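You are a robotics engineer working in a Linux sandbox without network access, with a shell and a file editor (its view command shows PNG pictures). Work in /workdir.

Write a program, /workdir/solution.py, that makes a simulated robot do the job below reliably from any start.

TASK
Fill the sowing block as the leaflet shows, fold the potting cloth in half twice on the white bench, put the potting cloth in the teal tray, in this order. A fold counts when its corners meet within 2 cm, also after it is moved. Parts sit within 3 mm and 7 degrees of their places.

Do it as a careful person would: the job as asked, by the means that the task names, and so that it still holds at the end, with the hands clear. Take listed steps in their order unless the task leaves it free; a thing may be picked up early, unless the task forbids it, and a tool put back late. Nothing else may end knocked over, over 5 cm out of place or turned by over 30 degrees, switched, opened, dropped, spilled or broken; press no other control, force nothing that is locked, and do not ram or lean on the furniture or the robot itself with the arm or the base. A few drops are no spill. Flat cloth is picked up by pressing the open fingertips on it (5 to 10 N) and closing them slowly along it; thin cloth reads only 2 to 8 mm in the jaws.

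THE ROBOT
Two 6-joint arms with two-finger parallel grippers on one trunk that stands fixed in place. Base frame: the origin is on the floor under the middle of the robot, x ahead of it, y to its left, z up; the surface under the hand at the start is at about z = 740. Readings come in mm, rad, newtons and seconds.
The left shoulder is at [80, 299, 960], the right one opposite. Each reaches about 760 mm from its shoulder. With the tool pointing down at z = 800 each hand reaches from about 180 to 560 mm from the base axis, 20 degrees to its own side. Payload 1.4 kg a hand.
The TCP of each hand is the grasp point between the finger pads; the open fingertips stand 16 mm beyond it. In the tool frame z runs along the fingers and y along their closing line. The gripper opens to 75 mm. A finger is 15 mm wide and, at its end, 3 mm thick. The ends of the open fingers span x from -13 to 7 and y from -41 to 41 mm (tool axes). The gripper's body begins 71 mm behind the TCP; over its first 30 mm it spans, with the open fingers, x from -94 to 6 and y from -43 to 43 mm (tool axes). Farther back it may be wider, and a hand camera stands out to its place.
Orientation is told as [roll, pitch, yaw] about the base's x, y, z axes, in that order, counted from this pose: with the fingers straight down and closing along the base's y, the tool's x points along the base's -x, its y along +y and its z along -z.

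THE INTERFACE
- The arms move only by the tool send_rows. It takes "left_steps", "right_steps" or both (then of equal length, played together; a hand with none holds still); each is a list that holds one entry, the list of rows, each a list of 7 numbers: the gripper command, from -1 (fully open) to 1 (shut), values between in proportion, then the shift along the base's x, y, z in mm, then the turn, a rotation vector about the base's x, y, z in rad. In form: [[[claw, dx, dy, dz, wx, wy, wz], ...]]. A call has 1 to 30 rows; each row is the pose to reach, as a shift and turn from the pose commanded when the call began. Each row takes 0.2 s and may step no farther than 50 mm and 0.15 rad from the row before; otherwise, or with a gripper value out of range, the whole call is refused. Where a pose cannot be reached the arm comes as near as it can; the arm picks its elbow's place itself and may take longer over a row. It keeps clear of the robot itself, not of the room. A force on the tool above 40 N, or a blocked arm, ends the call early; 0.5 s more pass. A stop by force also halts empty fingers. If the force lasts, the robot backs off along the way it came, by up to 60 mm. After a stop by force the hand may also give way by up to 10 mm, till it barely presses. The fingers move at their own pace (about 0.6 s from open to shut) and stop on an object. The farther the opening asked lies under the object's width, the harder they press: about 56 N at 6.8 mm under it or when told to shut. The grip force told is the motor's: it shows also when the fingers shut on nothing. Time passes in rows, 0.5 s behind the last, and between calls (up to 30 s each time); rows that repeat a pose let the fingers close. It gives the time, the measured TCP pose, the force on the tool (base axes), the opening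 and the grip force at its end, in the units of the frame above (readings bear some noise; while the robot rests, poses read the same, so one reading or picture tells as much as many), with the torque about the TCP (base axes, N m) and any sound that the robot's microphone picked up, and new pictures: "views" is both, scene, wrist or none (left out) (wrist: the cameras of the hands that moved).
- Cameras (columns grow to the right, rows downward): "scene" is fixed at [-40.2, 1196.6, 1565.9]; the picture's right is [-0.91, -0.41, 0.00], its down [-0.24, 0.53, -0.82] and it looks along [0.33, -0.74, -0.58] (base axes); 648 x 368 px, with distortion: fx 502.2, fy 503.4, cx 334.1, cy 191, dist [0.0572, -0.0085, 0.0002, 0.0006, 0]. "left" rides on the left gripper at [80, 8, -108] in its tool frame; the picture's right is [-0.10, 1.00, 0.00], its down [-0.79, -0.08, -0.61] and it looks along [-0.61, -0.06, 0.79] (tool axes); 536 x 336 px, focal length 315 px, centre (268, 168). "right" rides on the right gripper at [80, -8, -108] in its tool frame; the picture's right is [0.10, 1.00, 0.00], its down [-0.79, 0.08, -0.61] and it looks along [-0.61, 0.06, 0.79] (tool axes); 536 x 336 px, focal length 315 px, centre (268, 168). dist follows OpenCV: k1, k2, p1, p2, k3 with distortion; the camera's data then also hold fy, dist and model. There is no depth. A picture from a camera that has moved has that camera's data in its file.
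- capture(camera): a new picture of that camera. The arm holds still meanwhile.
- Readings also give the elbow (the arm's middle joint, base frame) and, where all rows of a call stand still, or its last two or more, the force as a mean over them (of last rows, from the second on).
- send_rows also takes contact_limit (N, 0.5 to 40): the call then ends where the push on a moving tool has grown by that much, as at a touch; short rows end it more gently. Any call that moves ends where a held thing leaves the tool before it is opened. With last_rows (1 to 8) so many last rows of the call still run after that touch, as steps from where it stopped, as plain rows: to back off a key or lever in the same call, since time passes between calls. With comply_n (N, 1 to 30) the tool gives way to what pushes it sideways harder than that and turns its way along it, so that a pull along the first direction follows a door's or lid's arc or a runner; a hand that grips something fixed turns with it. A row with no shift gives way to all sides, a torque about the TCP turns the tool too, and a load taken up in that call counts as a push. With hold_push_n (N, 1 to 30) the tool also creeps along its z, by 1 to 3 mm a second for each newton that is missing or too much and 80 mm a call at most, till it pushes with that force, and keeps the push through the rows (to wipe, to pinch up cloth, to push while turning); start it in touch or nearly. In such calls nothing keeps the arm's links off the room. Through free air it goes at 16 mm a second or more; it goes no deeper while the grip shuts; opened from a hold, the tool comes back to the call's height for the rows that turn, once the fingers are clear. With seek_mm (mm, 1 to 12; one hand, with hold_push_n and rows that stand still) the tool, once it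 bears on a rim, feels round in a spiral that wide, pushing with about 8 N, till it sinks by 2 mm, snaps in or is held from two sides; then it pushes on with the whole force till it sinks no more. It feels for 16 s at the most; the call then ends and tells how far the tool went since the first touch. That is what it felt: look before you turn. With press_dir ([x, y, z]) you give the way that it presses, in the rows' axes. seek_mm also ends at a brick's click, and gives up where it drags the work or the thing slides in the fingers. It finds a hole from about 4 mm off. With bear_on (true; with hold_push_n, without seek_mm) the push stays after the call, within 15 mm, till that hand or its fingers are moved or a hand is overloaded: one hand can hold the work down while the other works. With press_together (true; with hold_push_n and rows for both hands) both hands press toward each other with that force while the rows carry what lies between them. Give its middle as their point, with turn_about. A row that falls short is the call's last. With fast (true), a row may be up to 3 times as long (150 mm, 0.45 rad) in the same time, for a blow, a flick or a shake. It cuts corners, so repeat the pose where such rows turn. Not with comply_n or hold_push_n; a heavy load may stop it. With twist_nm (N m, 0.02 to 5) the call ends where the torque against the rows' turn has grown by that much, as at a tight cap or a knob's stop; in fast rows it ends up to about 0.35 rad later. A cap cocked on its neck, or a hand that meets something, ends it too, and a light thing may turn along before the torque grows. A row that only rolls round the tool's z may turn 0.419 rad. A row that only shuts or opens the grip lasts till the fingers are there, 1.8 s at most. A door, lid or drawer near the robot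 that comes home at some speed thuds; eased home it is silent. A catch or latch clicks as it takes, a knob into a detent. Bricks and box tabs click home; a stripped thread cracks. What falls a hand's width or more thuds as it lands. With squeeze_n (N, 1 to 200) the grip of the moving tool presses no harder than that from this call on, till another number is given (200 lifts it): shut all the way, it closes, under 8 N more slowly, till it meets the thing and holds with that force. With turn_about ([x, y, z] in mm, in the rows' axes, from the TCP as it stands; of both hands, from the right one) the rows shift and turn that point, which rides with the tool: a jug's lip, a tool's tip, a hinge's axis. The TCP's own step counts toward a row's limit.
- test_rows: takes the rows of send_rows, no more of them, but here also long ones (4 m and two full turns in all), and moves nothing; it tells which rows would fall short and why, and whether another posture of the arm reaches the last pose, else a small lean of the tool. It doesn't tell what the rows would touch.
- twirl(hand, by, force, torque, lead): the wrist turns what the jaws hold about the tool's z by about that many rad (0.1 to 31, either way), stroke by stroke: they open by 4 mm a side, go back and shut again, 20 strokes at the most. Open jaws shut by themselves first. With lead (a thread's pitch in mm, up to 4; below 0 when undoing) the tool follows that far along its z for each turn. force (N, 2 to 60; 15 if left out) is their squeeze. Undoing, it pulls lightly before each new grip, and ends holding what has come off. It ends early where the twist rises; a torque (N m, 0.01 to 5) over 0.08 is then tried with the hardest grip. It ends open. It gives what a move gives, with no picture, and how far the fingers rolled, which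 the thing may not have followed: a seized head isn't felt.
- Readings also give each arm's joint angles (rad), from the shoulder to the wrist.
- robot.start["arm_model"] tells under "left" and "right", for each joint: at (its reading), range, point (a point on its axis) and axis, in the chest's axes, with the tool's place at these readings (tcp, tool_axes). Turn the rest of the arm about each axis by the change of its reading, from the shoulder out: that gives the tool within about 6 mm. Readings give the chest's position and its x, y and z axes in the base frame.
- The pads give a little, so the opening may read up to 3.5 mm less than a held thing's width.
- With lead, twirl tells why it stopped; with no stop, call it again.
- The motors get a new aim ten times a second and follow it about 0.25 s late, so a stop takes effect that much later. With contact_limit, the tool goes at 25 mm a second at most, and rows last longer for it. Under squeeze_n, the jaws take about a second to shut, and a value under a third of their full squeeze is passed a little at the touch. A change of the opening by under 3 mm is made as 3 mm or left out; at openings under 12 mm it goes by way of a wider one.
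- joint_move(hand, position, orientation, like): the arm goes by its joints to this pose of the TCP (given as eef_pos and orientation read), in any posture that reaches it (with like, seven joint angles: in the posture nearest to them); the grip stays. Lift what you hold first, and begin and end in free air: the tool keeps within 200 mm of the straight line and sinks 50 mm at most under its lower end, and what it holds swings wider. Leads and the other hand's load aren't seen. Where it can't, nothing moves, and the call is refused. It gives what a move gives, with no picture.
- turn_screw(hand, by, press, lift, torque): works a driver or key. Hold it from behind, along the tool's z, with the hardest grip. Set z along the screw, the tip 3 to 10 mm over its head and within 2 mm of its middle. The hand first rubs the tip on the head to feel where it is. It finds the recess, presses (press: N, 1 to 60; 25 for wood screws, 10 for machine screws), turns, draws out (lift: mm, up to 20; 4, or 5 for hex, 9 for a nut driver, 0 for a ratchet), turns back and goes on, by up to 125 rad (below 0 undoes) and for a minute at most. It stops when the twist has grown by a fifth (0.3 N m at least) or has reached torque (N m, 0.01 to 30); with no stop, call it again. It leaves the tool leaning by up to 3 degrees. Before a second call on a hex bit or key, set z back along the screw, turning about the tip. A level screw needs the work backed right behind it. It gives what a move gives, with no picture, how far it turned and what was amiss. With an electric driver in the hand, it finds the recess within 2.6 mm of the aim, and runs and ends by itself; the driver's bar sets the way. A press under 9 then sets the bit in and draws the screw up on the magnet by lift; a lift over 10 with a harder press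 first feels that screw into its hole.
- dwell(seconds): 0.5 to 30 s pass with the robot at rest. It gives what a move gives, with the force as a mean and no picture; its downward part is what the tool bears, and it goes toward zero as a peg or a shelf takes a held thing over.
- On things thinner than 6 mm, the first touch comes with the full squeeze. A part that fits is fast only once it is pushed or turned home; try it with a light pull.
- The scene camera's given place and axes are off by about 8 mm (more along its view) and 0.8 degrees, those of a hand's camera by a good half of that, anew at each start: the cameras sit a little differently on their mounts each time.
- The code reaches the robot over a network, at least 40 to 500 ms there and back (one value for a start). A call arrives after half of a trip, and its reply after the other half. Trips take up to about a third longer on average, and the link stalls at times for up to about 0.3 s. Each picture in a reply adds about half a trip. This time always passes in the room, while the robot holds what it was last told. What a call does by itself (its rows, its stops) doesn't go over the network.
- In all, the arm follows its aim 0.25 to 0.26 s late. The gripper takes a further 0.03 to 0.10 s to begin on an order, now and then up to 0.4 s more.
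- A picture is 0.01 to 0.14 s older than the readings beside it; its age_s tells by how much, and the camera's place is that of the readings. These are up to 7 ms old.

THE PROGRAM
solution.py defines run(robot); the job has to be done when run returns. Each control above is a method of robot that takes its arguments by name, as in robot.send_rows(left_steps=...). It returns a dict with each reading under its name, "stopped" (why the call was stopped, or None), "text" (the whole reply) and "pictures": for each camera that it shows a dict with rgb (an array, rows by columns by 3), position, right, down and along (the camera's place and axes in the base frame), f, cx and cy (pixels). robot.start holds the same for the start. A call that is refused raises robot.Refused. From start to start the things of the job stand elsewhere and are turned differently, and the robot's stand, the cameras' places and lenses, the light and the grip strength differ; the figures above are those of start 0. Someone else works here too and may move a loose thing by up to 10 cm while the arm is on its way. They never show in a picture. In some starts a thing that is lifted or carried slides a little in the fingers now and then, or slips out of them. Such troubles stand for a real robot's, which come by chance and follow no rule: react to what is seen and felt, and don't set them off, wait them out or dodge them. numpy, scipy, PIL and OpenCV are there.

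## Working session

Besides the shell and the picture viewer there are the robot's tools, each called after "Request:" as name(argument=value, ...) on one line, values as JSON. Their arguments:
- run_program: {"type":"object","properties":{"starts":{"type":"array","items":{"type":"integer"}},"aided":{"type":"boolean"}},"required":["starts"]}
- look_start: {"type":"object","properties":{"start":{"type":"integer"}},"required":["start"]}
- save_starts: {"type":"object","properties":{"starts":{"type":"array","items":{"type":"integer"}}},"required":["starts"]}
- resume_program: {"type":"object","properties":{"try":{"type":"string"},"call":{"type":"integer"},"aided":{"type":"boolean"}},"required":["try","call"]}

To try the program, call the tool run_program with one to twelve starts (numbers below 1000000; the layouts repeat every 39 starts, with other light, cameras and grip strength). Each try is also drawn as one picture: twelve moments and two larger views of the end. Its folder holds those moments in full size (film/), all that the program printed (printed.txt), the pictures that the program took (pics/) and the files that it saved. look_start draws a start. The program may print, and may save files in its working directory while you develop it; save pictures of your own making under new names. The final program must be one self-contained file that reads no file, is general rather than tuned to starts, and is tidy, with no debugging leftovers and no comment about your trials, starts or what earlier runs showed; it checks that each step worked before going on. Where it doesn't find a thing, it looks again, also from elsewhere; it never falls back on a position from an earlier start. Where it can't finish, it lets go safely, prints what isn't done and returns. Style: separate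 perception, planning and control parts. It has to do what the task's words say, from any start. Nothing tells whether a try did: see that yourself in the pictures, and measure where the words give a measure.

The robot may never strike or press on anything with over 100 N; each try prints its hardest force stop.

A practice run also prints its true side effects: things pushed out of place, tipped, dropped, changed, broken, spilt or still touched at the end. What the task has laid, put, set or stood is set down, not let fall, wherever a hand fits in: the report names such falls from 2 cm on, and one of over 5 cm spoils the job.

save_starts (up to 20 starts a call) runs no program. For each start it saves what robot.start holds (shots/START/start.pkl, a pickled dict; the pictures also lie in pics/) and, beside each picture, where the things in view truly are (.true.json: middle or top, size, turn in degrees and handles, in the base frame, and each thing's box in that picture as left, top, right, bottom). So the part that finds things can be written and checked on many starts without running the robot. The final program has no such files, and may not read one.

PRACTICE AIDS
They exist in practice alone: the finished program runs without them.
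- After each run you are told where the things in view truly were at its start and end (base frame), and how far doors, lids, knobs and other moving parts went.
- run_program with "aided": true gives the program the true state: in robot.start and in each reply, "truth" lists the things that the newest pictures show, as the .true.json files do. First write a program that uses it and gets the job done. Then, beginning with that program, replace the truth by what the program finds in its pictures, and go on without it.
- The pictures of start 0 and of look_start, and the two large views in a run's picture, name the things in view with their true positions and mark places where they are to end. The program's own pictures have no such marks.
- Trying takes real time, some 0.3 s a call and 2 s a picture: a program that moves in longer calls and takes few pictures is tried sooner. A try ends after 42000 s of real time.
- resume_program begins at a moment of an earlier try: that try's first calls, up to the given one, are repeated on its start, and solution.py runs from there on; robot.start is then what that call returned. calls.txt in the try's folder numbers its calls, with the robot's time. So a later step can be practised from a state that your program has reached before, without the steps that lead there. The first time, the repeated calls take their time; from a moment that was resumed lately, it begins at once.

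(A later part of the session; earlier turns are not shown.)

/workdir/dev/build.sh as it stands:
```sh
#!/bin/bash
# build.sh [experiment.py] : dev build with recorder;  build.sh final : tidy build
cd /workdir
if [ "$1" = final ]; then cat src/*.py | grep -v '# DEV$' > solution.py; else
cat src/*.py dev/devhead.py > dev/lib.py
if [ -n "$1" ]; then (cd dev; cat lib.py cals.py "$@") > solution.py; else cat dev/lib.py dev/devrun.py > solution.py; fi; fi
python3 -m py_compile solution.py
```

```bash
cd /workdir; cat src/46_folds.py
```

```text
# ======================================================================================================
# Planning: work on the cloth
# ======================================================================================================

def border_of(low, high, count=7):
    """Points around a level rectangle."""
    points = grid_of(np.linspace(low[0], high[0], count), np.linspace(low[1], high[1], count), [0])
    return points[(np.isin(points[:, 0], (low[0], high[0]))) | np.isin(points[:, 1], (low[1], high[1]))]


class Site:
    """The bench's front edge and the things around the cloth: the filled block, the tray and the leaflet behind the block."""

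    def __init__(self, edge, block, tray):
        self.edge, self.tray = edge, tray
        leaning = pose_of([block[0, 3] + 80, 0, BENCH], about(1, 20 * DEG)) @ pose_of([100, 330, 100])
        self.boxes = {"block": (block, np.r_[Block.HALF, 72]), "tray": (tray, np.r_[Tray.OUTER.half, Tray.RIM - BENCH]),
                      "leaflet": (leaning, np.array([100, 400, 200]))}

    def room(self, points, names=None):
        distances = [box_distance(apply(np.linalg.inv(pose), points), half)
                     for name, (pose, half) in self.boxes.items() if names is None or name in names]
        return np.minimum.reduce(distances)

    def strains(self, rig, tools, gap, names=None):
        """How far tool poses go past the comfortable limits of an arm and its surroundings; 2 is too far."""
        kinematics, joints = rig.kinematics, rig.joints_for(tools, 1)
        miss = np.linalg.norm(rig.tool(joints)[..., :3, 3] - tools[..., :3, 3], axis=-1)
        past = np.maximum(kinematics.LIMITS[:, 0] + [0.05, 0.05, 0.2, 0.05, 0.05, 0.07] - joints, joints - kinematics.LIMITS[:, 1] + 0.06)
        balls = Hand.balls(gap)
        balls = balls[balls[:, 2] < -10][::3]
        centres = apply(tools, balls[:, :3])
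        room = np.minimum(self.room(centres, names), centres[..., 2] - BENCH + 6) - balls[:, 3]
        others = np.stack([(miss - 4) / 3, (14 - body_clearance(kinematics, joints, Hand.OPEN)) / 4, (12 - room.min(-1)) / 4], -1)
        return np.maximum(np.concatenate([past / [0.02, 0.02, 0.08, 0.025, 0.02, 0.025], others], -1), 0), joints


def best_values(rate, seeds, steps):
    """Least squares over stacked trials; rate gives strains and dislikes. Returns values and their worst strain."""
    def misses(trials):
        return np.concatenate([part.reshape(len(trials), -1) for part in rate(trials)], 1)

    def slopes(values):
        table = misses(values + np.r_[np.zeros((1, len(steps))), np.diag(steps * 0.02)])
        return (table[1:] - table[0]).T / (steps * 0.02)

    fits = [least_squares(lambda values: misses(values[None])[0], seed, slopes, x_scale=steps, max_nfev=40, ftol=1e-3) for seed in seeds]
    values = min(fits, key=lambda fit: fit.cost).x
    return values, rate(values[None])[0].max()


def leaving(tool):
    """The way out of the laid cloth: back along the fingers, then up."""
    back = tool @ pose_of([0, 0, -35])
    return np.stack([back, shifted(back, 85 * UP)], -3)


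class Fold:
    """Both hands pinch up a ridge across the cloth, lift it till the two halves hang, and lay these down trailing.

    The ridge's frame has y along the ridge and x toward the half that ends on top. The values of a plan are the
    place and yaw of that frame at the end and, for both hands, the tilt along the ridge at the pinch and
    afterwards, and the lean toward the trailing cloth when lifted, at touchdown and at the end.
    """

    SKIM = 50.0

    def __init__(self, site, rigs, spots, facings, gaps, trailing, half):
        self.site, self.rigs, self.gaps, self.half = site, rigs, gaps, half
        along = unit(np.cross(spots[0] - spots[1], UP))
        self.ridge = frame_at(np.mean(spots, 0), heading(along * np.sign(along @ trailing)))
        self.offsets = apply(np.linalg.inv(self.ridge), spots)[:, 1]
        self.yaws = np.sign(self.offsets) * facings * 90 * DEG
        hang = half[0] - 24
        high, slope = hang + 45, 20 + (hang - 47) / np.tan(37 * DEG)
        self.touchdown = slope + self.SKIM + 10
        # Share of the way to the laying frame, x in it, height, step apart, share of the second tilt and of the three leans.
        self.stations = np.array([
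            [0, 0, 110, 40, 0, 0, 0, 0], [0, 0, 45, 0, 0, 0, 0, 0], [0, 0, 0, 0, 0, 0, 0, 0], [0, 0, high, 0, 0.2, 1, 0, 0],
            [1, self.touchdown, high, 0, 1, 0, 1, 0], [1, self.touchdown, hang + 10, 0, 1, 0, 1, 0],
            [1, slope + self.SKIM, hang - 20, 0, 1, 0, 0.9, 0.1], [1, slope, hang - 25, 0, 1, 0, 0.7, 0.3],
            [1, 20, 22, 0, 1, 0, 0, 1], [1, 0, 8, 0, 1, 0, 0, 1]])

    def between(self, first, counts):
        """So many stations on each leg from the given station on."""
        legs = zip(self.stations[first:], self.stations[first + 1:], counts)
        return np.concatenate([np.linspace(start, end, count + 1)[1:] for start, end, count in legs])

    def frames(self, values, stations):
        start, share = place_of(self.ridge), stations[:, 0]
        end = values[..., None, :3] + about(2, values[..., 2])[..., None, :, 0] * (stations[:, 1] / np.maximum(share, 1e-9))[:, None]
        turn = wrap(end[..., 2] - start[2])
        frames = frame_at(start + (end - start) * share[:, None], start[2] + turn * share)
        return shifted(frames, stations[:, 2:3] * UP)

    def tools(self, values, stations):
        frames, courses = self.frames(values, stations), []
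        for hand, (offset, yaw) in enumerate(zip(self.offsets, self.yaws)):
            tilts, leans = values[..., 3 + hand:7:2], values[..., 7 + hand::2]
            tilt = tilts[..., :1] + (tilts[..., 1:] - tilts[..., :1]) * stations[:, 4]
            axes = frames[..., :3, :3] @ about(1, -leans @ stations[:, 5:8].T) @ about(2, yaw) @ about(1, np.pi - tilt)
            tips = frames[..., :3, 3] + frames[..., :3, 1] * (offset + np.sign(offset) * stations[:, 3:4])
            courses.append(Hand.on_tips(tips, axes))
        return courses

    def strains(self, values):
        stations = np.r_[self.stations[:1], self.between(0, (1, 1, 2, 5, 1, 1, 1, 2, 1))]
        parts, balls = [], []
        for rig, gap, tools in zip(self.rigs, self.gaps, self.tools(values, stations)):
            strains, joints = self.site.strains(rig, np.concatenate([tools, leaving(tools[:, -1])], 1), gap)
            parts.append(strains)
            balls.append(arm_balls(rig.kinematics, joints))
        frames, width = self.frames(values, stations), self.half[1]
        hanging = apply(frames[:, 4:10], grid_of([0], np.linspace(-width, width, 7), [35 - self.stations[3, 2]]))
        swept = apply(frames[:, -1], border_of([-10, -width], [self.touchdown + 15, width], 9))
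        laid = apply(frames[:, -1], border_of([-10, -width], [self.half[0] - 10, width], 2))
        cloth = [(18 - room_between(*balls)) / 4, (25 - self.site.room(hanging, ("block", "leaflet"))) / 10,
                 (6 - self.site.room(swept)) / 12, (self.site.edge + 4 - laid[..., 0]) / 8, (TRUNK_HALF[0] + 20 - swept[..., 0]) / 15]
        return np.concatenate([np.maximum(part, 0).reshape(len(values), -1) for part in parts + cloth], 1)

    def plan(self, liked, leeway, steadiness):
        """The values nearest to the liked ones that the arms can carry out; steadiness is the leeway between the two tilts."""
        def rate(values):
            return self.strains(values), np.c_[(values - liked) / leeway, (values[:, 5:7] - values[:, 3:5]) / steadiness]

        self.values, strain = best_values(rate, liked + leeway * np.array([[0], [0.7], [-0.7]]), leeway)
        return strain


def first_fold(site, rigs, cloth, shifts=(-3, -3), reach=(126, -134), leans=(20, 20)):
    """Across the open cloth's middle, laid away from the robot: the far half ends below, and its hem peeps out."""
    spots = apply(cloth.frame, [[shifts[0], reach[0], 0], [shifts[1], reach[1], 0]])
    fold = Fold(site, rigs, spots, np.array([-1, -1]), (48, 48), -cloth.frame[:3, 0], Cloth.OPEN.half)
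    liked = np.r_[max(site.edge + 175, 420), -60, np.array([180, 12, 12, 12, 12, 0, 0, 0, 0, *leans]) * DEG]
    return fold, fold.plan(liked, np.r_[20, 70, np.array([6, 6, 6, 8, 8, 10, 10, 10, 10, 8, 8]) * DEG], 3 * DEG)


def second_fold(site, rigs, strip, shifts=(-2, -1), insets=(28, 10), gaps=(48, 48), lean=36):
    """Across the strip's middle, with one hand by the first fold and one on the lower hem, laid toward the robot."""
    fold_side, open_side = apply(np.linalg.inv(strip.frame), strip.points)[[12, 2], 0]
    spots = apply(strip.frame, [[fold_side + insets[0], shifts[0], 0], [open_side - insets[1], shifts[1], 0]])
    fold = Fold(site, rigs, spots, np.array([-1, -1]), gaps, strip.frame[:3, 1], Cloth.STRIP.half[::-1])
    liked = np.r_[max(site.edge + 30, 310), strip.frame[1, 3], np.array([0, 24, 24, 24, 24, 0, 0, 0, 0, lean, lean]) * DEG]
    return fold, fold.plan(liked, np.r_[40, 40, np.array([20, 6, 6, 8, 8, 15, 15, 15, 15, 8, 8]) * DEG], 3 * DEG)


class Slide:
    """One hand presses its open fingertips on the cloth and takes it along an arc over the bench.

    The spot is chosen so that a plain pull there gives the wanted turn, since a twist makes the layers slip. The
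    values of a plan are the cloth's place and yaw at the end, the spot and the hand's yaw in the cloth's frame,
    and the hand's tilt at the start and at the end.
    """

    def __init__(self, site, rig, cloth, low, high):
        self.site, self.rig, self.start, self.half = site, rig, place_of(cloth.frame), cloth.outline.half
        self.low, self.high = np.array(low), np.array(high)

    def frames(self, values, shares):
        turn = wrap(values[..., 2:3] - self.start[2])
        chord = ((values[..., :2] - self.start[:2]) @ [1, 1j])[..., None]
        part = chord * np.exp(0.5j * turn * (shares - 1)) * shares * np.sinc(shares * turn / 2 / np.pi) / np.sinc(turn / 2 / np.pi)
        return frame_at(self.start[:2] + np.stack([part.real, part.imag], -1), self.start[2] + turn * shares)

    def tools(self, values, shares):
        hands = self.frames(values, shares) @ pose_of(values[..., None, 3:6] * [1, 1, 0], about(2, values[..., 5:6]))
        tilt = values[..., 6:7] + (values[..., 7:8] - values[..., 6:7]) * shares
        return Hand.on_tips(hands[..., :3, 3], hands[..., :3, :3] @ about(1, np.pi - tilt))

    def strains(self, values):
        shares = np.linspace(0, 1, 6)
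        tools = self.tools(values, shares)
        arm = self.site.strains(self.rig, np.concatenate([tools, shifted(tools[:, [0, -1]], 110 * UP)], 1), Hand.OPEN)[0]
        tips = values[:, None, 3:5] + about(2, values[:, 5])[:, None, :2, 1] * [[39], [-39]]
        border = apply(self.frames(values, shares), border_of(-self.half, self.half, 9))
        room, ahead = self.site.room(border), border[..., 0] - self.site.edge
        parts = [arm, (self.low - tips) / 4, (tips - self.high) / 4, (np.minimum(room[:, :1], 10) - room) / 8,
                 (np.minimum(ahead[:, :1], 0) - ahead) / 25]
        return np.concatenate([np.maximum(part, 0).reshape(len(values), -1) for part in parts], 1)

    def dislikes(self, values):
        """The twist that the fingertips must add to the pull, and how far they are from the cloth's leading side."""
        turn, radius = wrap(values[:, 2] - self.start[2]), 0.54 * np.linalg.norm(self.half)
        way = (values[:, :2] - self.start[:2]) @ [1, 1j] * np.exp(-1j * (self.start[2] + turn / 2)) / np.sinc(turn / 2 / np.pi)
        effort = np.hypot(np.abs(way), turn * radius) + 5
        pull = np.conj(values[:, 3:5] @ [1, 1j]) * way
        return np.c_[(turn * radius**2 - pull.imag) / effort / 25, (0.8 * self.half.min() * np.abs(way) - pull.real) / effort / 70]

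    def plan(self, goal, leeway):
        """The plan that comes nearest to the goal's place and yaw; gives its cost and its worst strain."""
        def rate(values):
            return self.strains(values), np.c_[(values[:, :3] - goal) / leeway, self.dislikes(values), values[:, 6:] / (35 * DEG)]

        turn = wrap(goal[2] - self.start[2])
        facing = heading((goal[:2] + self.start[:2]) / 2 - self.rig.kinematics.base[:2]) - self.start[2] - turn / 2
        seeds = [np.r_[goal, 0, 0, facing + swing, 0.2, 0.2] for swing in (0, -0.8, 0.8)]
        self.values, strain = best_values(rate, seeds, np.r_[leeway, 30, 30, 0.3, 0.2, 0.2])
        return sum((part**2).sum() for part in rate(self.values[None])), strain


def best_slide(site, rigs, cloth, goal, leeway):
    """The better arm's slide toward the goal, with the fingertips on all layers and off the springy folds."""
    half = cloth.outline.half
    low, high = 30 - half, half - 30
    if cloth.outline is not Cloth.OPEN:
        low[0] += 15
    if cloth.outline is Cloth.PACKET:
        high[1] -= 15
    slides = [Slide(site, rig, cloth, low, high) for rig in rigs]
    ratings = [slide.plan(goal, leeway) for slide in slides]
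    best = ratings.index(min(ratings))
    return slides[best], ratings[best][1]


class Haul:
    """A hand grips the packet across its last fold, raises that edge and trails the rest over the tray's rim.

    The goal is the packet's frame in the tray. The values of a plan are the hand's tilt along the fold at the grip
    and at the end, and its lean toward the trailing cloth.
    """

    GAP, HIGH = 50.0, 65.0
    LEAN, BITE, SIDE = 40 * DEG, (-6, 20), 0

    def __init__(self, site, rig, packet, goal, facing):
        self.site, self.rig, self.facing = site, rig, facing
        fold = packet.frame @ pose_of([apply(np.linalg.inv(packet.frame), packet.points[12])[0], self.SIDE, 0])
        goal = goal @ pose_of([0, self.SIDE, 0])
        # The frame, x and height of the lower fingertip, the gap, and the share of the second tilt and lean.
        stations = [(fold, self.BITE[0] - 25, 110, self.GAP, 0), (fold, self.BITE[0] - 20, 35, self.GAP, 0), (fold, self.BITE[0], 1, self.GAP, 0),
                    (fold, self.BITE[1], 1, 0, 0), (fold, 0, self.HIGH, 0, 0.1), (goal, 85, self.HIGH, 0, 0.5), (goal, -25, self.HIGH, 0, 0.9),
                    (goal, -66, 30, 0, 1), (goal, -70, 12, 0, 1)]
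        self.frames = np.array([frame @ pose_of([x, 0, z]) for frame, x, z, _, _ in stations])
        self.gaps, self.shares = np.array([station[3:] for station in stations]).T

    def tools(self, values):
        tilt, lean = (values[..., k:k + 1] + (values[..., k + 1:k + 2] - values[..., k:k + 1]) * self.shares for k in (0, 2))
        leaning = self.frames[:, :3, :3] @ about(1, -lean)
        tips = self.frames[:, :3, 3] + leaning[..., 0] * self.gaps[:, None] / 2
        tools = Hand.on_tips(tips, leaning @ about(2, self.facing * np.pi / 2) @ about(1, np.pi - tilt))
        return np.concatenate([tools, leaving(tools[..., -1, :, :])], -3)

    def plan(self):
        """Gives the cost and the worst strain of the best plan."""
        def rate(values):
            tools = self.tools(values)
            strains = [self.site.strains(self.rig, tools[:, :3], self.GAP)[0], self.site.strains(self.rig, tools[:, 3:], 20, ("block", "leaflet"))[0]]
            return np.concatenate(strains, 1), np.c_[(values - liked) / leeway, (values[:, 1] - values[:, 0]) / (15 * DEG)]

        liked, leeway = np.array([0, 0, self.LEAN, 28 * DEG]), np.array([25, 25, 3, 10]) * DEG
        self.values, strain = best_values(rate, [liked, liked + leeway * [1, 1, 0, -1]], leeway)
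        return sum((part**2).sum() for part in rate(self.values[None])), strain


def best_haul(site, rig, packet):
    """The best haul into the tray, or None if the packet lies badly for it, and the place and yaw where it lies well."""
    plans = []
    for quarter, facing in itertools.product(range(4), (1, -1)):
        goal = frame_at(site.tray[:2, 3], heading(site.tray[:3, 0]) + quarter * np.pi / 2)
        if goal[1, 0] > 0.5:
            start = apply(goal, [240, 0, 0])
            start[0] = np.clip(start[0], site.edge + 130, 520)
            place = np.r_[start[:2], heading(start - apply(goal, [85, 0, 0]))]
            ready = abs(wrap(heading(packet.frame[:3, 0]) - heading(packet.frame[:3, 3] - apply(goal, [85, 0, 0])))) < 20 * DEG
            ready &= abs(wrap(heading(packet.frame[:3, 0]) - heading(goal[:3, 0]))) < 40 * DEG
            haul = Haul(site, rig, packet if ready else Trace(Cloth.PACKET, frame_at(place, place[2]), packet.offsets), goal, facing)
            cost, strain = haul.plan()
            plans.append((cost + 3 * ~ready + (wrap(place[2] - heading(goal[:3, 0])) / (20 * DEG))**2, haul if ready and strain < 2 else None, place))
    return min(plans, key=lambda plan: plan[0])[1:]
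```

```bash
cd /workdir; cat src/60_control.py src/64_press.py src/76_watch.py src/78_fold.py
```

```text
# ======================================================================================================
# Control
# ======================================================================================================

class Arm:
    """One arm's readings and commands. The command leads the wanted joints by the lag that friction causes.

    The load is a list of hulls in the tool frame.
    """

    FRICTION = np.array([1.5, 4.0, 2.0, 0.7, 1.0, 1.2]) / 1000
    STIFFNESS = np.array([80.0, 80.0, 80.0, 12.0, 12.0, 12.0]) * 1000

    def __init__(self, start, side):
        self.side, self.rig = side, Rig(start, side)
        self.kinematics = self.rig.kinematics
        self.touching = True
        self.read(start)
        self.take_stock()
        self.opening, self.load = self.gap, []

    def read(self, reply):
        self.joints = self.kinematics.inverse(read_pose(reply, self.side))
        self.gap = reply[self.side + "_finger_gap"]
        self.force = np.array(reply[self.side + "_contact_force"])
        if not self.touching:
            self.lag = self.command - self.joints

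    def take_stock(self):
        """Go on from where the arm stands, as the robot does after a call that ended early."""
        self.command, self.lag, self.drift = self.joints, np.zeros(6), np.zeros(6)

    @property
    def pose(self):
        return self.rig.tool(self.joints)

    @property
    def balls(self):
        return arm_balls(self.kinematics, self.joints)

    @property
    def wanted(self):
        return self.command - self.lag

    @property
    def goal(self):
        return self.rig.tool(self.wanted)

    def bearing(self, joints, force):
        """How far the soft joints must be led past their values for the fingertips to press down with a force."""
        def height(values):
            return apply(self.kinematics.forward(values), Hand.TIP * UP)[..., 2]

        return force * (height(joints)[..., None] - height(joints[..., None, :] + 1e-4 * np.eye(6))) / 1e-4 / self.STIFFNESS

    def rows(self, commands, gaps):
        origin = self.kinematics.forward(self.command)
        return [[float(np.clip(1 - 2 * gap / Hand.OPEN, -1, 1)), *map(float, twist_between(origin, pose))]
                for pose, gap in zip(self.kinematics.forward(commands), gaps)]


class Body:
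    """Moves the arms and takes their pictures."""

    def __init__(self, robot):
        self.robot = robot
        self.left, self.right = self.arms = Arm(robot.start, "left"), Arm(robot.start, "right")

    def other(self, arm):
        return self.right if arm is self.left else self.left

    def read(self, reply):
        for arm in self.arms:
            arm.read(reply)
        return reply

    def play(self, ways, gaps=None, rest=0, touching=False, **options):
        """Lead arms through wanted joint values while their fingers go evenly to new gaps.

        Tells whether all rows ran. In free air the lag is measured anew at the end.
        """
        count = max(len(way) for way in ways.values())
        tracks = {}
        for arm, way in ways.items():
            way = np.r_[way, np.repeat(way[-1:], count + rest - len(way), 0)]
            ahead = way[np.minimum(np.arange(len(way)) + 1, len(way) - 1)] - np.r_[[arm.wanted], way[:-1]]
            lags = []
            for step in ahead:
                drift = np.where(np.abs(step) > 0.0004, np.sign(step), arm.drift)
                arm.lag, arm.drift = arm.lag + arm.FRICTION * (drift - arm.drift), drift
                lags.append(arm.lag)
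            gap = (gaps or {}).get(arm, arm.opening)
            tracks[arm] = way + lags, np.interp(np.arange(1, len(way) + 1), [0, count], [arm.opening, gap])
        for first in range(0, count + rest, 30):
            part = {arm: (commands[first:first + 30], widths[first:first + 30]) for arm, (commands, widths) in tracks.items()}
            steps = {arm.side + "_steps": [arm.rows(*part[arm])] for arm in part}
            reply = self.robot.send_rows(views="none", **steps, **options)
            for arm, (commands, widths) in part.items():
                arm.command, arm.opening, arm.touching = commands[-1], widths[-1], touching
            self.read(reply)
            if reply["stopped"] or "out of reach" in reply["text"]:
                for arm in part:
                    arm.take_stock()
                return False
        return True

    def allows(self, arm, poses):
        """Whether the robot finds these tool poses within its reach and clear of itself."""
        rows = arm.rows(arm.rig.joints_for(poses), [arm.opening] * len(poses))
        return "short" not in self.robot.test_rows(**{arm.side + "_steps": [rows]})["text"]

    def follow_all(self, courses, step=30.0, gaps=None, **options):
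        """Move tools in straight lines through equally many poses each, in step with each other."""
        stops = np.array([[arm.goal, *poses] for arm, poses in courses.items()])
        lines = np.concatenate([poses_between(stops[:, k], stops[:, k + 1], step) for k in range(stops.shape[1] - 1)])
        return self.play({arm: arm.rig.joints_for(lines[:, k]) for k, arm in enumerate(courses)}, gaps, **options)

    def follow(self, arm, poses, step=30.0, **options):
        return self.follow_all({arm: poses}, step, **options)

    def travel(self, arm, joints, gap=None):
        """Go from one raised posture to another."""
        if np.abs(joints - arm.wanted).max() < 0.02 and gap in (None, arm.opening):
            return True
        way = high_way(arm.kinematics, arm.wanted, joints, arm.load, self.other(arm).balls)
        return self.play({arm: way}, None if gap is None else {arm: gap}, rest=1)

    def settle(self, arm, pose, point, across=0.6, upright=2.0, tries=6):
        """Correct the arm till a point that rides with the tool is where the pose puts it; tells whether it is.

        Small level misses are left to the wrist, whose friction throws the tool off least.
        """
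        for _ in range(tries):
            miss = apply(arm.pose, point) - apply(pose, point)
            say('   settle',miss,twist_between(pose,arm.pose)[3:]/DEG)  # DEV
            if np.hypot(*miss[:2]) < across and abs(miss[2]) < upright:
                return True
            steps = np.eye(6)[3:5] * 0.001
            slopes = (apply(arm.rig.tool(arm.joints + steps), point) - apply(arm.pose, point)).T
            turns = np.linalg.solve(slopes[:2], -0.85 * miss[:2])
            if abs(miss[2] + slopes[2] @ turns) < upright and np.abs(turns).max() < 25:
                self.play({arm: (arm.wanted + turns @ steps)[None]}, rest=1)
            else:
                self.follow(arm, [nudged(arm.pose, 0.8 * twist_between(arm.pose, pose))], 3.0, rest=1)
        return False

    def grip(self, arm, gap, force=200):
        """Open or shut the fingers, and tell the gap that they reach."""
        self.play({arm: arm.wanted[None]}, {arm: gap}, rest=1, touching=True, squeeze_n=force)
        return arm.gap

    def look(self, arm):
        """A picture taken at rest."""
        for _ in range(3):
            before = arm.pose
            self.read(self.robot.dwell(seconds=0.5))
            if np.abs(twist_between(before, arm.pose) * [1, 1, 1, 150, 150, 150]).max() < 1.0:
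                break
        other = [centre + radius * grid_of(*[[-1, 1]] * 3) for centre, radius in zip(*self.other(arm).balls)]
        return View(self.robot.capture(camera=arm.side)["pictures"][arm.side], arm.rig, arm.joints, arm.gap, arm.load, other)


class Press:
    """Fingertips that bear on cloth with a set force, from tool poses on it."""

    def __init__(self, body, tools, force):
        self.body, self.force = body, force
        above = {arm: shifted(tool, 10 * UP) for arm, tool in tools.items()}
        body.follow_all({arm: [tool] for arm, tool in above.items()}, 18, rest=1)
        for arm, tool in above.items():
            body.settle(arm, tool, Hand.TIP * UP, 1.0, 4)
        body.follow_all({arm: [tool] for arm, tool in tools.items()}, 6, touching=True)
        self.joints = {arm: arm.wanted for arm in tools}
        self.bear(force, rest=2)

    def bear(self, force, gaps=None, rest=0):
        ways = {arm: np.linspace(arm.wanted, joints + arm.bearing(joints, force), 6)[1:] for arm, joints in self.joints.items()}
        self.body.play(ways, gaps, rest, touching=True)

    def slide(self, arm, tools, gap=None):
        """Take the cloth along through closely spaced tool poses."""
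        way = arm.rig.joints_for(tools)
        way += self.joints[arm] - way[0]
        done = self.body.play({arm: way + arm.bearing(way, self.force)}, None if gap is None else {arm: gap}, rest=2, touching=True)
        self.joints[arm] = way[-1] if done else arm.joints
        return done

    def pinch(self):
        """Shut the fingers slowly. The cloth shifts in them as it buckles, which may end a call; then they go on."""
        for _ in range(4):
            count = max(1, int(min(arm.opening for arm in self.joints) / 7))
            ways = {arm: np.tile(joints + arm.bearing(joints, self.force), (count, 1)) for arm, joints in self.joints.items()}
            if self.body.play(ways, dict.fromkeys(ways, 0.0), rest=3, touching=True, squeeze_n=200):
                break
            self.bear(self.force, {arm: arm.gap for arm in ways}, rest=1)

    def ease(self):
        self.bear(0.0)


class Watch:
    """Keeps track of the cloth, the tray and the bench's front edge with the right camera."""

    AREA = grid_of(np.arange(190, 760, 30), np.arange(-620, 200, 30), [BENCH])

    def __init__(self, workplace):
        self.workplace, self.body, self.arm = workplace, workplace.body, workplace.right
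        self.edge, self.tray = TRUNK_HALF[0], None

    @property
    def site(self):
        return Site(self.edge, self.workplace.block, self.tray.frame @ pose_of((BENCH - Cloth.TOP) * UP))

    def chart(self, views, height=Cloth.TOP + 1):
        block = apply(self.workplace.block, Block.hull())
        return Chart([(view, self.workplace.usable(view) * view.free_of([block, *view.other])) for view in views], height)

    def look_over(self, points, count, taken=()):
        workplace, arm = self.workplace, self.arm
        workplace.park(workplace.left)
        postures = workplace.lookouts[arm].covering(points, 0.0, count, [view.joints for view in taken], steep=1.0)
        return [workplace.look_from(arm, joints) for joints in shortest_tour(arm.joints, postures)]

    def search(self, name, find, points, views, needed):
        """Look till enough of an outline is seen: around where it was last, or else all over the bench."""
        for _ in range(4):
            views += self.look_over(points, 3, views)
            trace = find(views)
            say('  search',name,trace and (place_of(trace.frame)/[1,1,DEG],trace.seen,round(trace.misfit,1)))  # DEV
            if trace is not None and trace.seen >= needed:
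                return trace
            points = self.AREA if trace is None else trace.points
        if trace is None or trace.seen < 0.5:
            raise Failure(f"the {name} was not found")
        return trace

    def find_tray(self, views=()):
        def find(views):
            chart = self.chart(views, Tray.RIM)
            return chart.find(chart.teal, Tray.OUTER, self.edge)

        self.tray = self.search("teal tray", find, self.AREA if self.tray is None else self.tray.points, list(views), 0.7)

    def find_cloth(self, outline, frame):
        """The cloth, which is expected in this shape and near this frame."""
        def find(views):
            chart = self.chart(views)
            self.last=chart  # DEV
            return chart.find(chart.cloth, outline, self.edge, None if outline is Cloth.OPEN else heading(frame[:3, 0]))

        return self.search("potting cloth", find, apply(frame, outline.points * 1.15), [], 0.85)

    def survey(self):
        """Find the edge and the tray; gives the open cloth."""
        views = self.look_over(self.AREA, 4)
        views += self.look_over(self.AREA[(self.AREA[:, 0] < 380) & (self.AREA[:, 1] > -400)], 2, views)
        self.edge = self.chart(views).front_edge()
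        self.find_tray(views)
        chart = self.chart(views)
        cloth = chart.find(chart.cloth, Cloth.OPEN, self.edge)
        return self.find_cloth(Cloth.OPEN, frame_at([450, 0], 0) if cloth is None else cloth.frame)

    def unmoved(self, arms, cloth):
        """Whether the hovering hands' cameras show the cloth where it was traced. Raised folds hide what is behind them."""
        chart = self.chart([self.body.look(arm) for arm in arms])
        normals = cloth.outline.normals @ cloth.frame[:3, :3].T
        flat = np.arange(20) // 5 < {Cloth.OPEN: 4, Cloth.STRIP: 2, Cloth.PACKET: 1}[cloth.outline]
        inside, outside = cloth.points - 9 * normals, (cloth.points + 12 * normals)[flat]
        wrong = np.r_[chart.at(chart.bare, inside) > 0.5, chart.at(chart.cloth, outside) > 0.8]
        seen = chart.at(chart.seen, np.r_[inside, outside]) > 0.99
        say('  unmoved',np.flatnonzero(wrong&seen),seen.sum())  # DEV
        return (wrong & seen).sum() < max(3, 0.15 * seen.sum())


class Folding:
    """Folds the cloth twice and takes it to the tray."""

    HOLDING = 0.7
    OPTIONS={1:{},2:{}}  # DEV

    def __init__(self, workplace):
        self.workplace, self.body, self.watch = workplace, workplace.body, Watch(workplace)
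        self.rigs = [arm.rig for arm in self.body.arms]
        self.cloth = None

    def hover(self, courses, gaps):
        """Bring the hands above the cloth, one after the other, and down to the second pose of their courses.

        Tells whether the cloth is still in its place.
        """
        for arm in self.body.arms:
            if len(courses) > 1 or arm not in courses:
                self.workplace.park(arm)
        for (arm, course), gap in zip(courses.items(), gaps):
            self.body.travel(arm, arm.rig.joints_for(course[0]), gap)
        self.body.follow_all({arm: course[1:2] for arm, course in courses.items()}, 20, rest=1)
        if self.watch.unmoved(courses, self.cloth):
            return True
        self.rise(courses)
        return False

    def rise(self, arms):
        self.body.follow_all({arm: [shifted(arm.goal, max(CARRY_HEIGHT + 15 - arm.goal[2, 3], 1) * UP)] for arm in arms}, 15)

    def let_go(self, arms, gap=25.0):
        self.body.play({arm: arm.wanted[None] for arm in arms}, dict.fromkeys(arms, gap), rest=1, touching=True)
        self.body.follow_all({arm: leaving(arm.goal) for arm in arms}, 12)

    def slide(self, goal, leeway):
        """Take the cloth toward a place and yaw, as far as an arm can, and see where it has got to."""
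        slide, strain = best_slide(self.watch.site, self.rigs, self.cloth, np.array(goal), np.array(leeway))
        say('slide',self.rigs.index(slide.rig),round(strain,1),slide.values/[1,1,DEG,1,1,DEG,DEG,DEG])  # DEV
        if strain > 2.5:
            raise Failure("no hand can shift the cloth")
        arm, frame = self.body.arms[self.rigs.index(slide.rig)], self.cloth.frame
        ends = slide.tools(slide.values, np.array([0.0, 1.0]))
        tools = slide.tools(slide.values, np.linspace(0, 1, len(poses_between(*ends, 7, 0.06)) + 1))
        if self.hover({arm: shifted(tools[0], np.outer([110, 45], UP))}, [Hand.OPEN]):
            press = Press(self.body, {arm: tools[0]}, 6)
            press.slide(arm, tools)
            press.ease()
            self.rise([arm])
            frame = frame_at(slide.values, slide.values[2])
        self.cloth = self.watch.find_cloth(self.cloth.outline, frame)
        SHOT('slid')  # DEV

    def carry_out(self, fold, force):
        """Tells whether the hands got to take the cloth."""
        arms = self.body.arms

        def courses(stations):
            return dict(zip(arms, fold.tools(fold.values, stations)))

        if not self.hover(courses(fold.stations[:2]), fold.gaps):
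            return False
        press = Press(self.body, {arm: course[0] for arm, course in courses(fold.stations[2:3]).items()}, force)
        press.pinch()
        press.ease()
        lift = fold.between(2, (12,))
        self.body.follow_all(courses(lift[:1]), 8, touching=True, rest=1)
        SHOT('pinched')  # DEV
        if min(arm.gap for arm in arms) < self.HOLDING:
            self.let_go(arms)
            return False
        self.body.follow_all(courses(np.r_[lift[1:], fold.between(3, (22,))]), 45)
        SHOT('hang')  # DEV
        self.body.follow_all(courses(fold.between(4, (3, 3, 4, 12, 3))), 45)
        SHOT('laid')  # DEV
        self.let_go(arms)
        return True

    def fold(self, plan, goal, leeway, force, folded):
        """Slide the cloth to where it can be folded as planned, and fold it into the given outline."""
        for attempt in range(7):
            fold, strain = plan(self.watch.site, self.rigs, self.cloth)
            miss = place_of(self.cloth.frame) - goal
            say('plan',round(strain,1),np.round(fold.values/np.r_[1,1,[DEG]*11]).astype(int).tolist())  # DEV
            if strain > 1 + 0.2 * attempt or abs(wrap(miss[2])) > 13 * DEG:
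                self.slide(goal, leeway)
            elif self.carry_out(fold, force):
                self.cloth = self.watch.find_cloth(folded, frame_at(fold.values, fold.values[2]) @ pose_of([folded.half[0] - 12, 0, 0]))
                SHOT('fold')  # DEV
                return
            else:
                self.cloth = self.watch.find_cloth(self.cloth.outline, self.cloth.frame)
        raise Failure("the hands do not get hold of the cloth")

    def haul(self, haul):
        """Tells whether the hand got to take the packet."""
        arm, tools = self.workplace.right, haul.tools(haul.values)
        say('haul',haul.facing,haul.values/DEG)  # DEV
        if not self.hover({arm: tools[:2]}, [haul.GAP]):
            return False
        self.body.follow(arm, [shifted(tools[2], 5 * UP)], 10, rest=1)
        self.body.settle(arm, shifted(tools[2], 5 * UP), Hand.TIP * UP, 1.5, 2)
        self.body.follow(arm, tools[2:3], 5, touching=True)
        closing = np.array([nudged(tools[2], twist_between(*tools[2:4]) * share) for share in np.linspace(0.1, 1, 10)])
        self.body.play({arm: arm.rig.joints_for(closing)}, {arm: 0.0}, rest=2, touching=True)
        self.body.grip(arm, 0.0)
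        SHOT('gripped')  # DEV
        if getattr(self,'trial',0): self.let_go([arm],40.); return True  # DEV
        self.body.follow(arm, tools[4:-2], 12)
        SHOT('in')  # DEV
        self.let_go([arm], 30.0)
        return True

    def put_away(self):
        for _ in range(7):
            self.watch.find_tray()
            haul, place = best_haul(self.watch.site, self.workplace.right.rig, self.cloth)
            if haul is None:
                self.slide(place, [40, 40, 6 * DEG])
            elif self.haul(haul):
                self.cloth = self.watch.find_cloth(Cloth.PACKET, haul.frames[-1] @ pose_of([70, 0, 0]))
                SHOT('tray')  # DEV
                return
            else:
                self.cloth = self.watch.find_cloth(Cloth.PACKET, self.cloth.frame)
        raise Failure("the cloth does not get into the tray")

    def run(self):
        self.cloth = self.watch.survey()
        SHOT('start')  # DEV
        edge = self.watch.edge
        self.fold(lambda *a: first_fold(*a, **self.OPTIONS[1]), np.array([max(edge + 180, 460), -40, 0]), [15, 100, 8 * DEG], 12, Cloth.STRIP)
        self.fold(lambda *a: second_fold(*a, **self.OPTIONS[2]), np.array([max(edge + 175, 430), 0, -90 * DEG]), [30, 50, 6 * DEG], 15, Cloth.PACKET)
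        self.put_away()
```

```bash
cd /workdir; cat dev/t58.py dev/lg.sh
```

```text
"""dry run of the classic fold"""
import sys; args=sys.argv[1:]; exec(open('/workdir/dev/fake.py').read().split("if __name__")[0])
from solution import DEG
tr=lambda o,f:S.Trace(o,f,np.zeros(20)); S.Watch.find_cloth=lambda s,o,f:tr(o,f); S.Watch.unmoved=lambda *a:True; S.say=lambda *a: print(*a) if str(a[0]).startswith(('RESULT plan','RESULT rep','slide','STOP','plan')) else None
for n in map(int,args):
    l=LAY[n%39]; r=Fake(n); F=S.setup(r); S.SHOT=lambda t:None; c=l['C'].mean(0); t=l['tray']
    def survey(s): s.edge=max(160,l['edge']); s.tray=tr(S.Tray.OUTER,S.frame_at(t[:2],t[2]*DEG)); return tr(S.Cloth.OPEN,S.frame_at(c,0))
    S.Watch.survey=survey; S.corners=lambda F:S.apply(F.cloth.frame,[[84,y,0] for y in (lambda e:(e,-162,-162,e))(162 if F.body.right.pose[2,3]<800 and F.body.right.pose[0,3]<400 or F.body.right.gap>10 else 20)])
    S.vary(F,S.V[n]); F.run(); print(n,'done',round(r.t),'room',round(r.wr))
#!/bin/bash
# lg.sh RUN [pattern] : compact logs
for d in /workdir/runs/$1_start*; do echo "== ${d##*_start}"; grep -v settle $d/log.txt | grep -E "${2:-.}" | cut -c1-${3:-170} | sed 's/^\[[0-9]* [0-9]*s\] *//; s/SHOT //; s/; the commanded.*//'; done
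```

```bash
cd /workdir; cat > dev/x6.py <<'E'
D=dict; G=(450,-60,-12); LM=D(lf=-1,La=(-60,0,0),Lh=(0,0,25),Le=(60,-30,0))
V={16:D(goal=G),55:D(goal=G,g0=75,g1=45,depth=34,v=46),94:D(goal=G,g0=75,g1=36,depth=28,v=46,**LM),133:D(goal=G,F=16,depth=26),172:D(goal=G,F=6,g1=38,**LM),
   211:D(goal=G,g0=75,g1=40,depth=26,v=46,H=125,F=14),250:D(goal=G,g0=62,g1=34,depth=28,v=40,H=125,**LM)}
E
dev/build.sh cw.py ck.py x6.py; cd dev; time python3 t58.py 16 94 211 250 2>&1 | cut -c1-220 | tail -40
```

```text
plan 0.2 [308, -75, 1, 13, 12, 13, 12, 0, 0, 13, 1, 19, 20]
slide 1 0.2 [ 454.63  -64.89 -102.74  -31.04   73.93   12.58    5.89   -6.53]
RESULT plan 1.0 -90 0 15 -45 20 -15 3 2 -23 79 47 15 90 60 90 90 48 175 55 3 0 take[2, 2]=1.0
RESULT replan 1.0 1 -9 -30 79 47 15 90 60 90 90 48 175 55 3 0 take[2, 2]=1.0
16 done 136 room 15
plan 0.2 [308, -74, 1, 13, 12, 14, 12, 0, 0, 12, 1, 20, 20]
slide 1 0.2 [ 454.46  -62.42 -100.96  -30.31   59.53   13.64    7.22   -2.21]
RESULT plan 1.1 -60 0 -1 15 1 21 77 -48 17 78 49 17 90 60 90 90 48 175 59 3 0 take[1, 2]=1.1 hands[0]=1.1
RESULT replan 1.1 -45 -2 78 49 17 90 60 90 90 48 175 59 3 0 take[1, 2]=1.1 hands[0]=1.1
94 done 137 room 16
plan 0.2 [308, -76, 1, 13, 12, 14, 12, 0, 0, 12, 1, 20, 20]
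slide 1 0.1 [ 454.59  -62.32 -101.08  -30.19   59.45   13.74    7.24   -1.75]
RESULT plan 0.9 -90 0 15 -45 20 -15 1 1 -22 80 50 20 90 60 90 90 48 175 59 -4 0 take[2, 2]=0.9 hands[0]=0.9
RESULT replan 0.9 0 -10 -29 80 50 20 90 60 90 90 48 175 59 -4 0 take[2, 2]=0.9 hands[0]=0.9
211 done 138 room 16
plan 0.2 [308, -74, 1, 13, 12, 14, 12, 0, 0, 13, 1, 20, 20]
slide 0 0.1 [455.08 -61.72 -99.91 -25.5   92.39  21.19   3.61  43.83]
RESULT plan 2.1 -60 0 0 0 0 25 72 -29 18 76 48 17 90 60 90 90 48 175 59 -4 0 take[2, 2]=1.1 hands[0]=2.1
RESULT replan 2.1 2 1 76 48 17 90 60 90 90 48 175 59 -4 0 take[2, 2]=1.1 hands[0]=2.1
250 done 131 room 14
real	0m17.237s
user	0m17.471s
sys	0m0.439s
```

```bash
cd /workdir; sed -i 's/250:D(goal=G,g0=62,g1=34,depth=28,v=40/250:D(goal=G,g0=66,g1=38,depth=31,v=42/' dev/x6.py; dev/build.sh cw.py ck.py x6.py; cd dev; python3 t58.py 250 2>&1 | cut -c1-220 | tail -4
```

```text
slide 1 0.2 [ 454.08  -64.91 -102.77  -29.44   60.07   14.94    7.41   -0.7 ]
RESULT plan 1.0 -57 0 -2 -1 8 15 78 -41 17 78 46 15 90 58 90 90 48 175 58 -4 0 take[2, 2]=1.0 hands[0]=1.0
RESULT replan 1.0 -43 6 78 46 15 90 58 90 90 48 175 58 -4 0 take[2, 2]=1.0 hands[0]=1.0
250 done 137 room 15
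```

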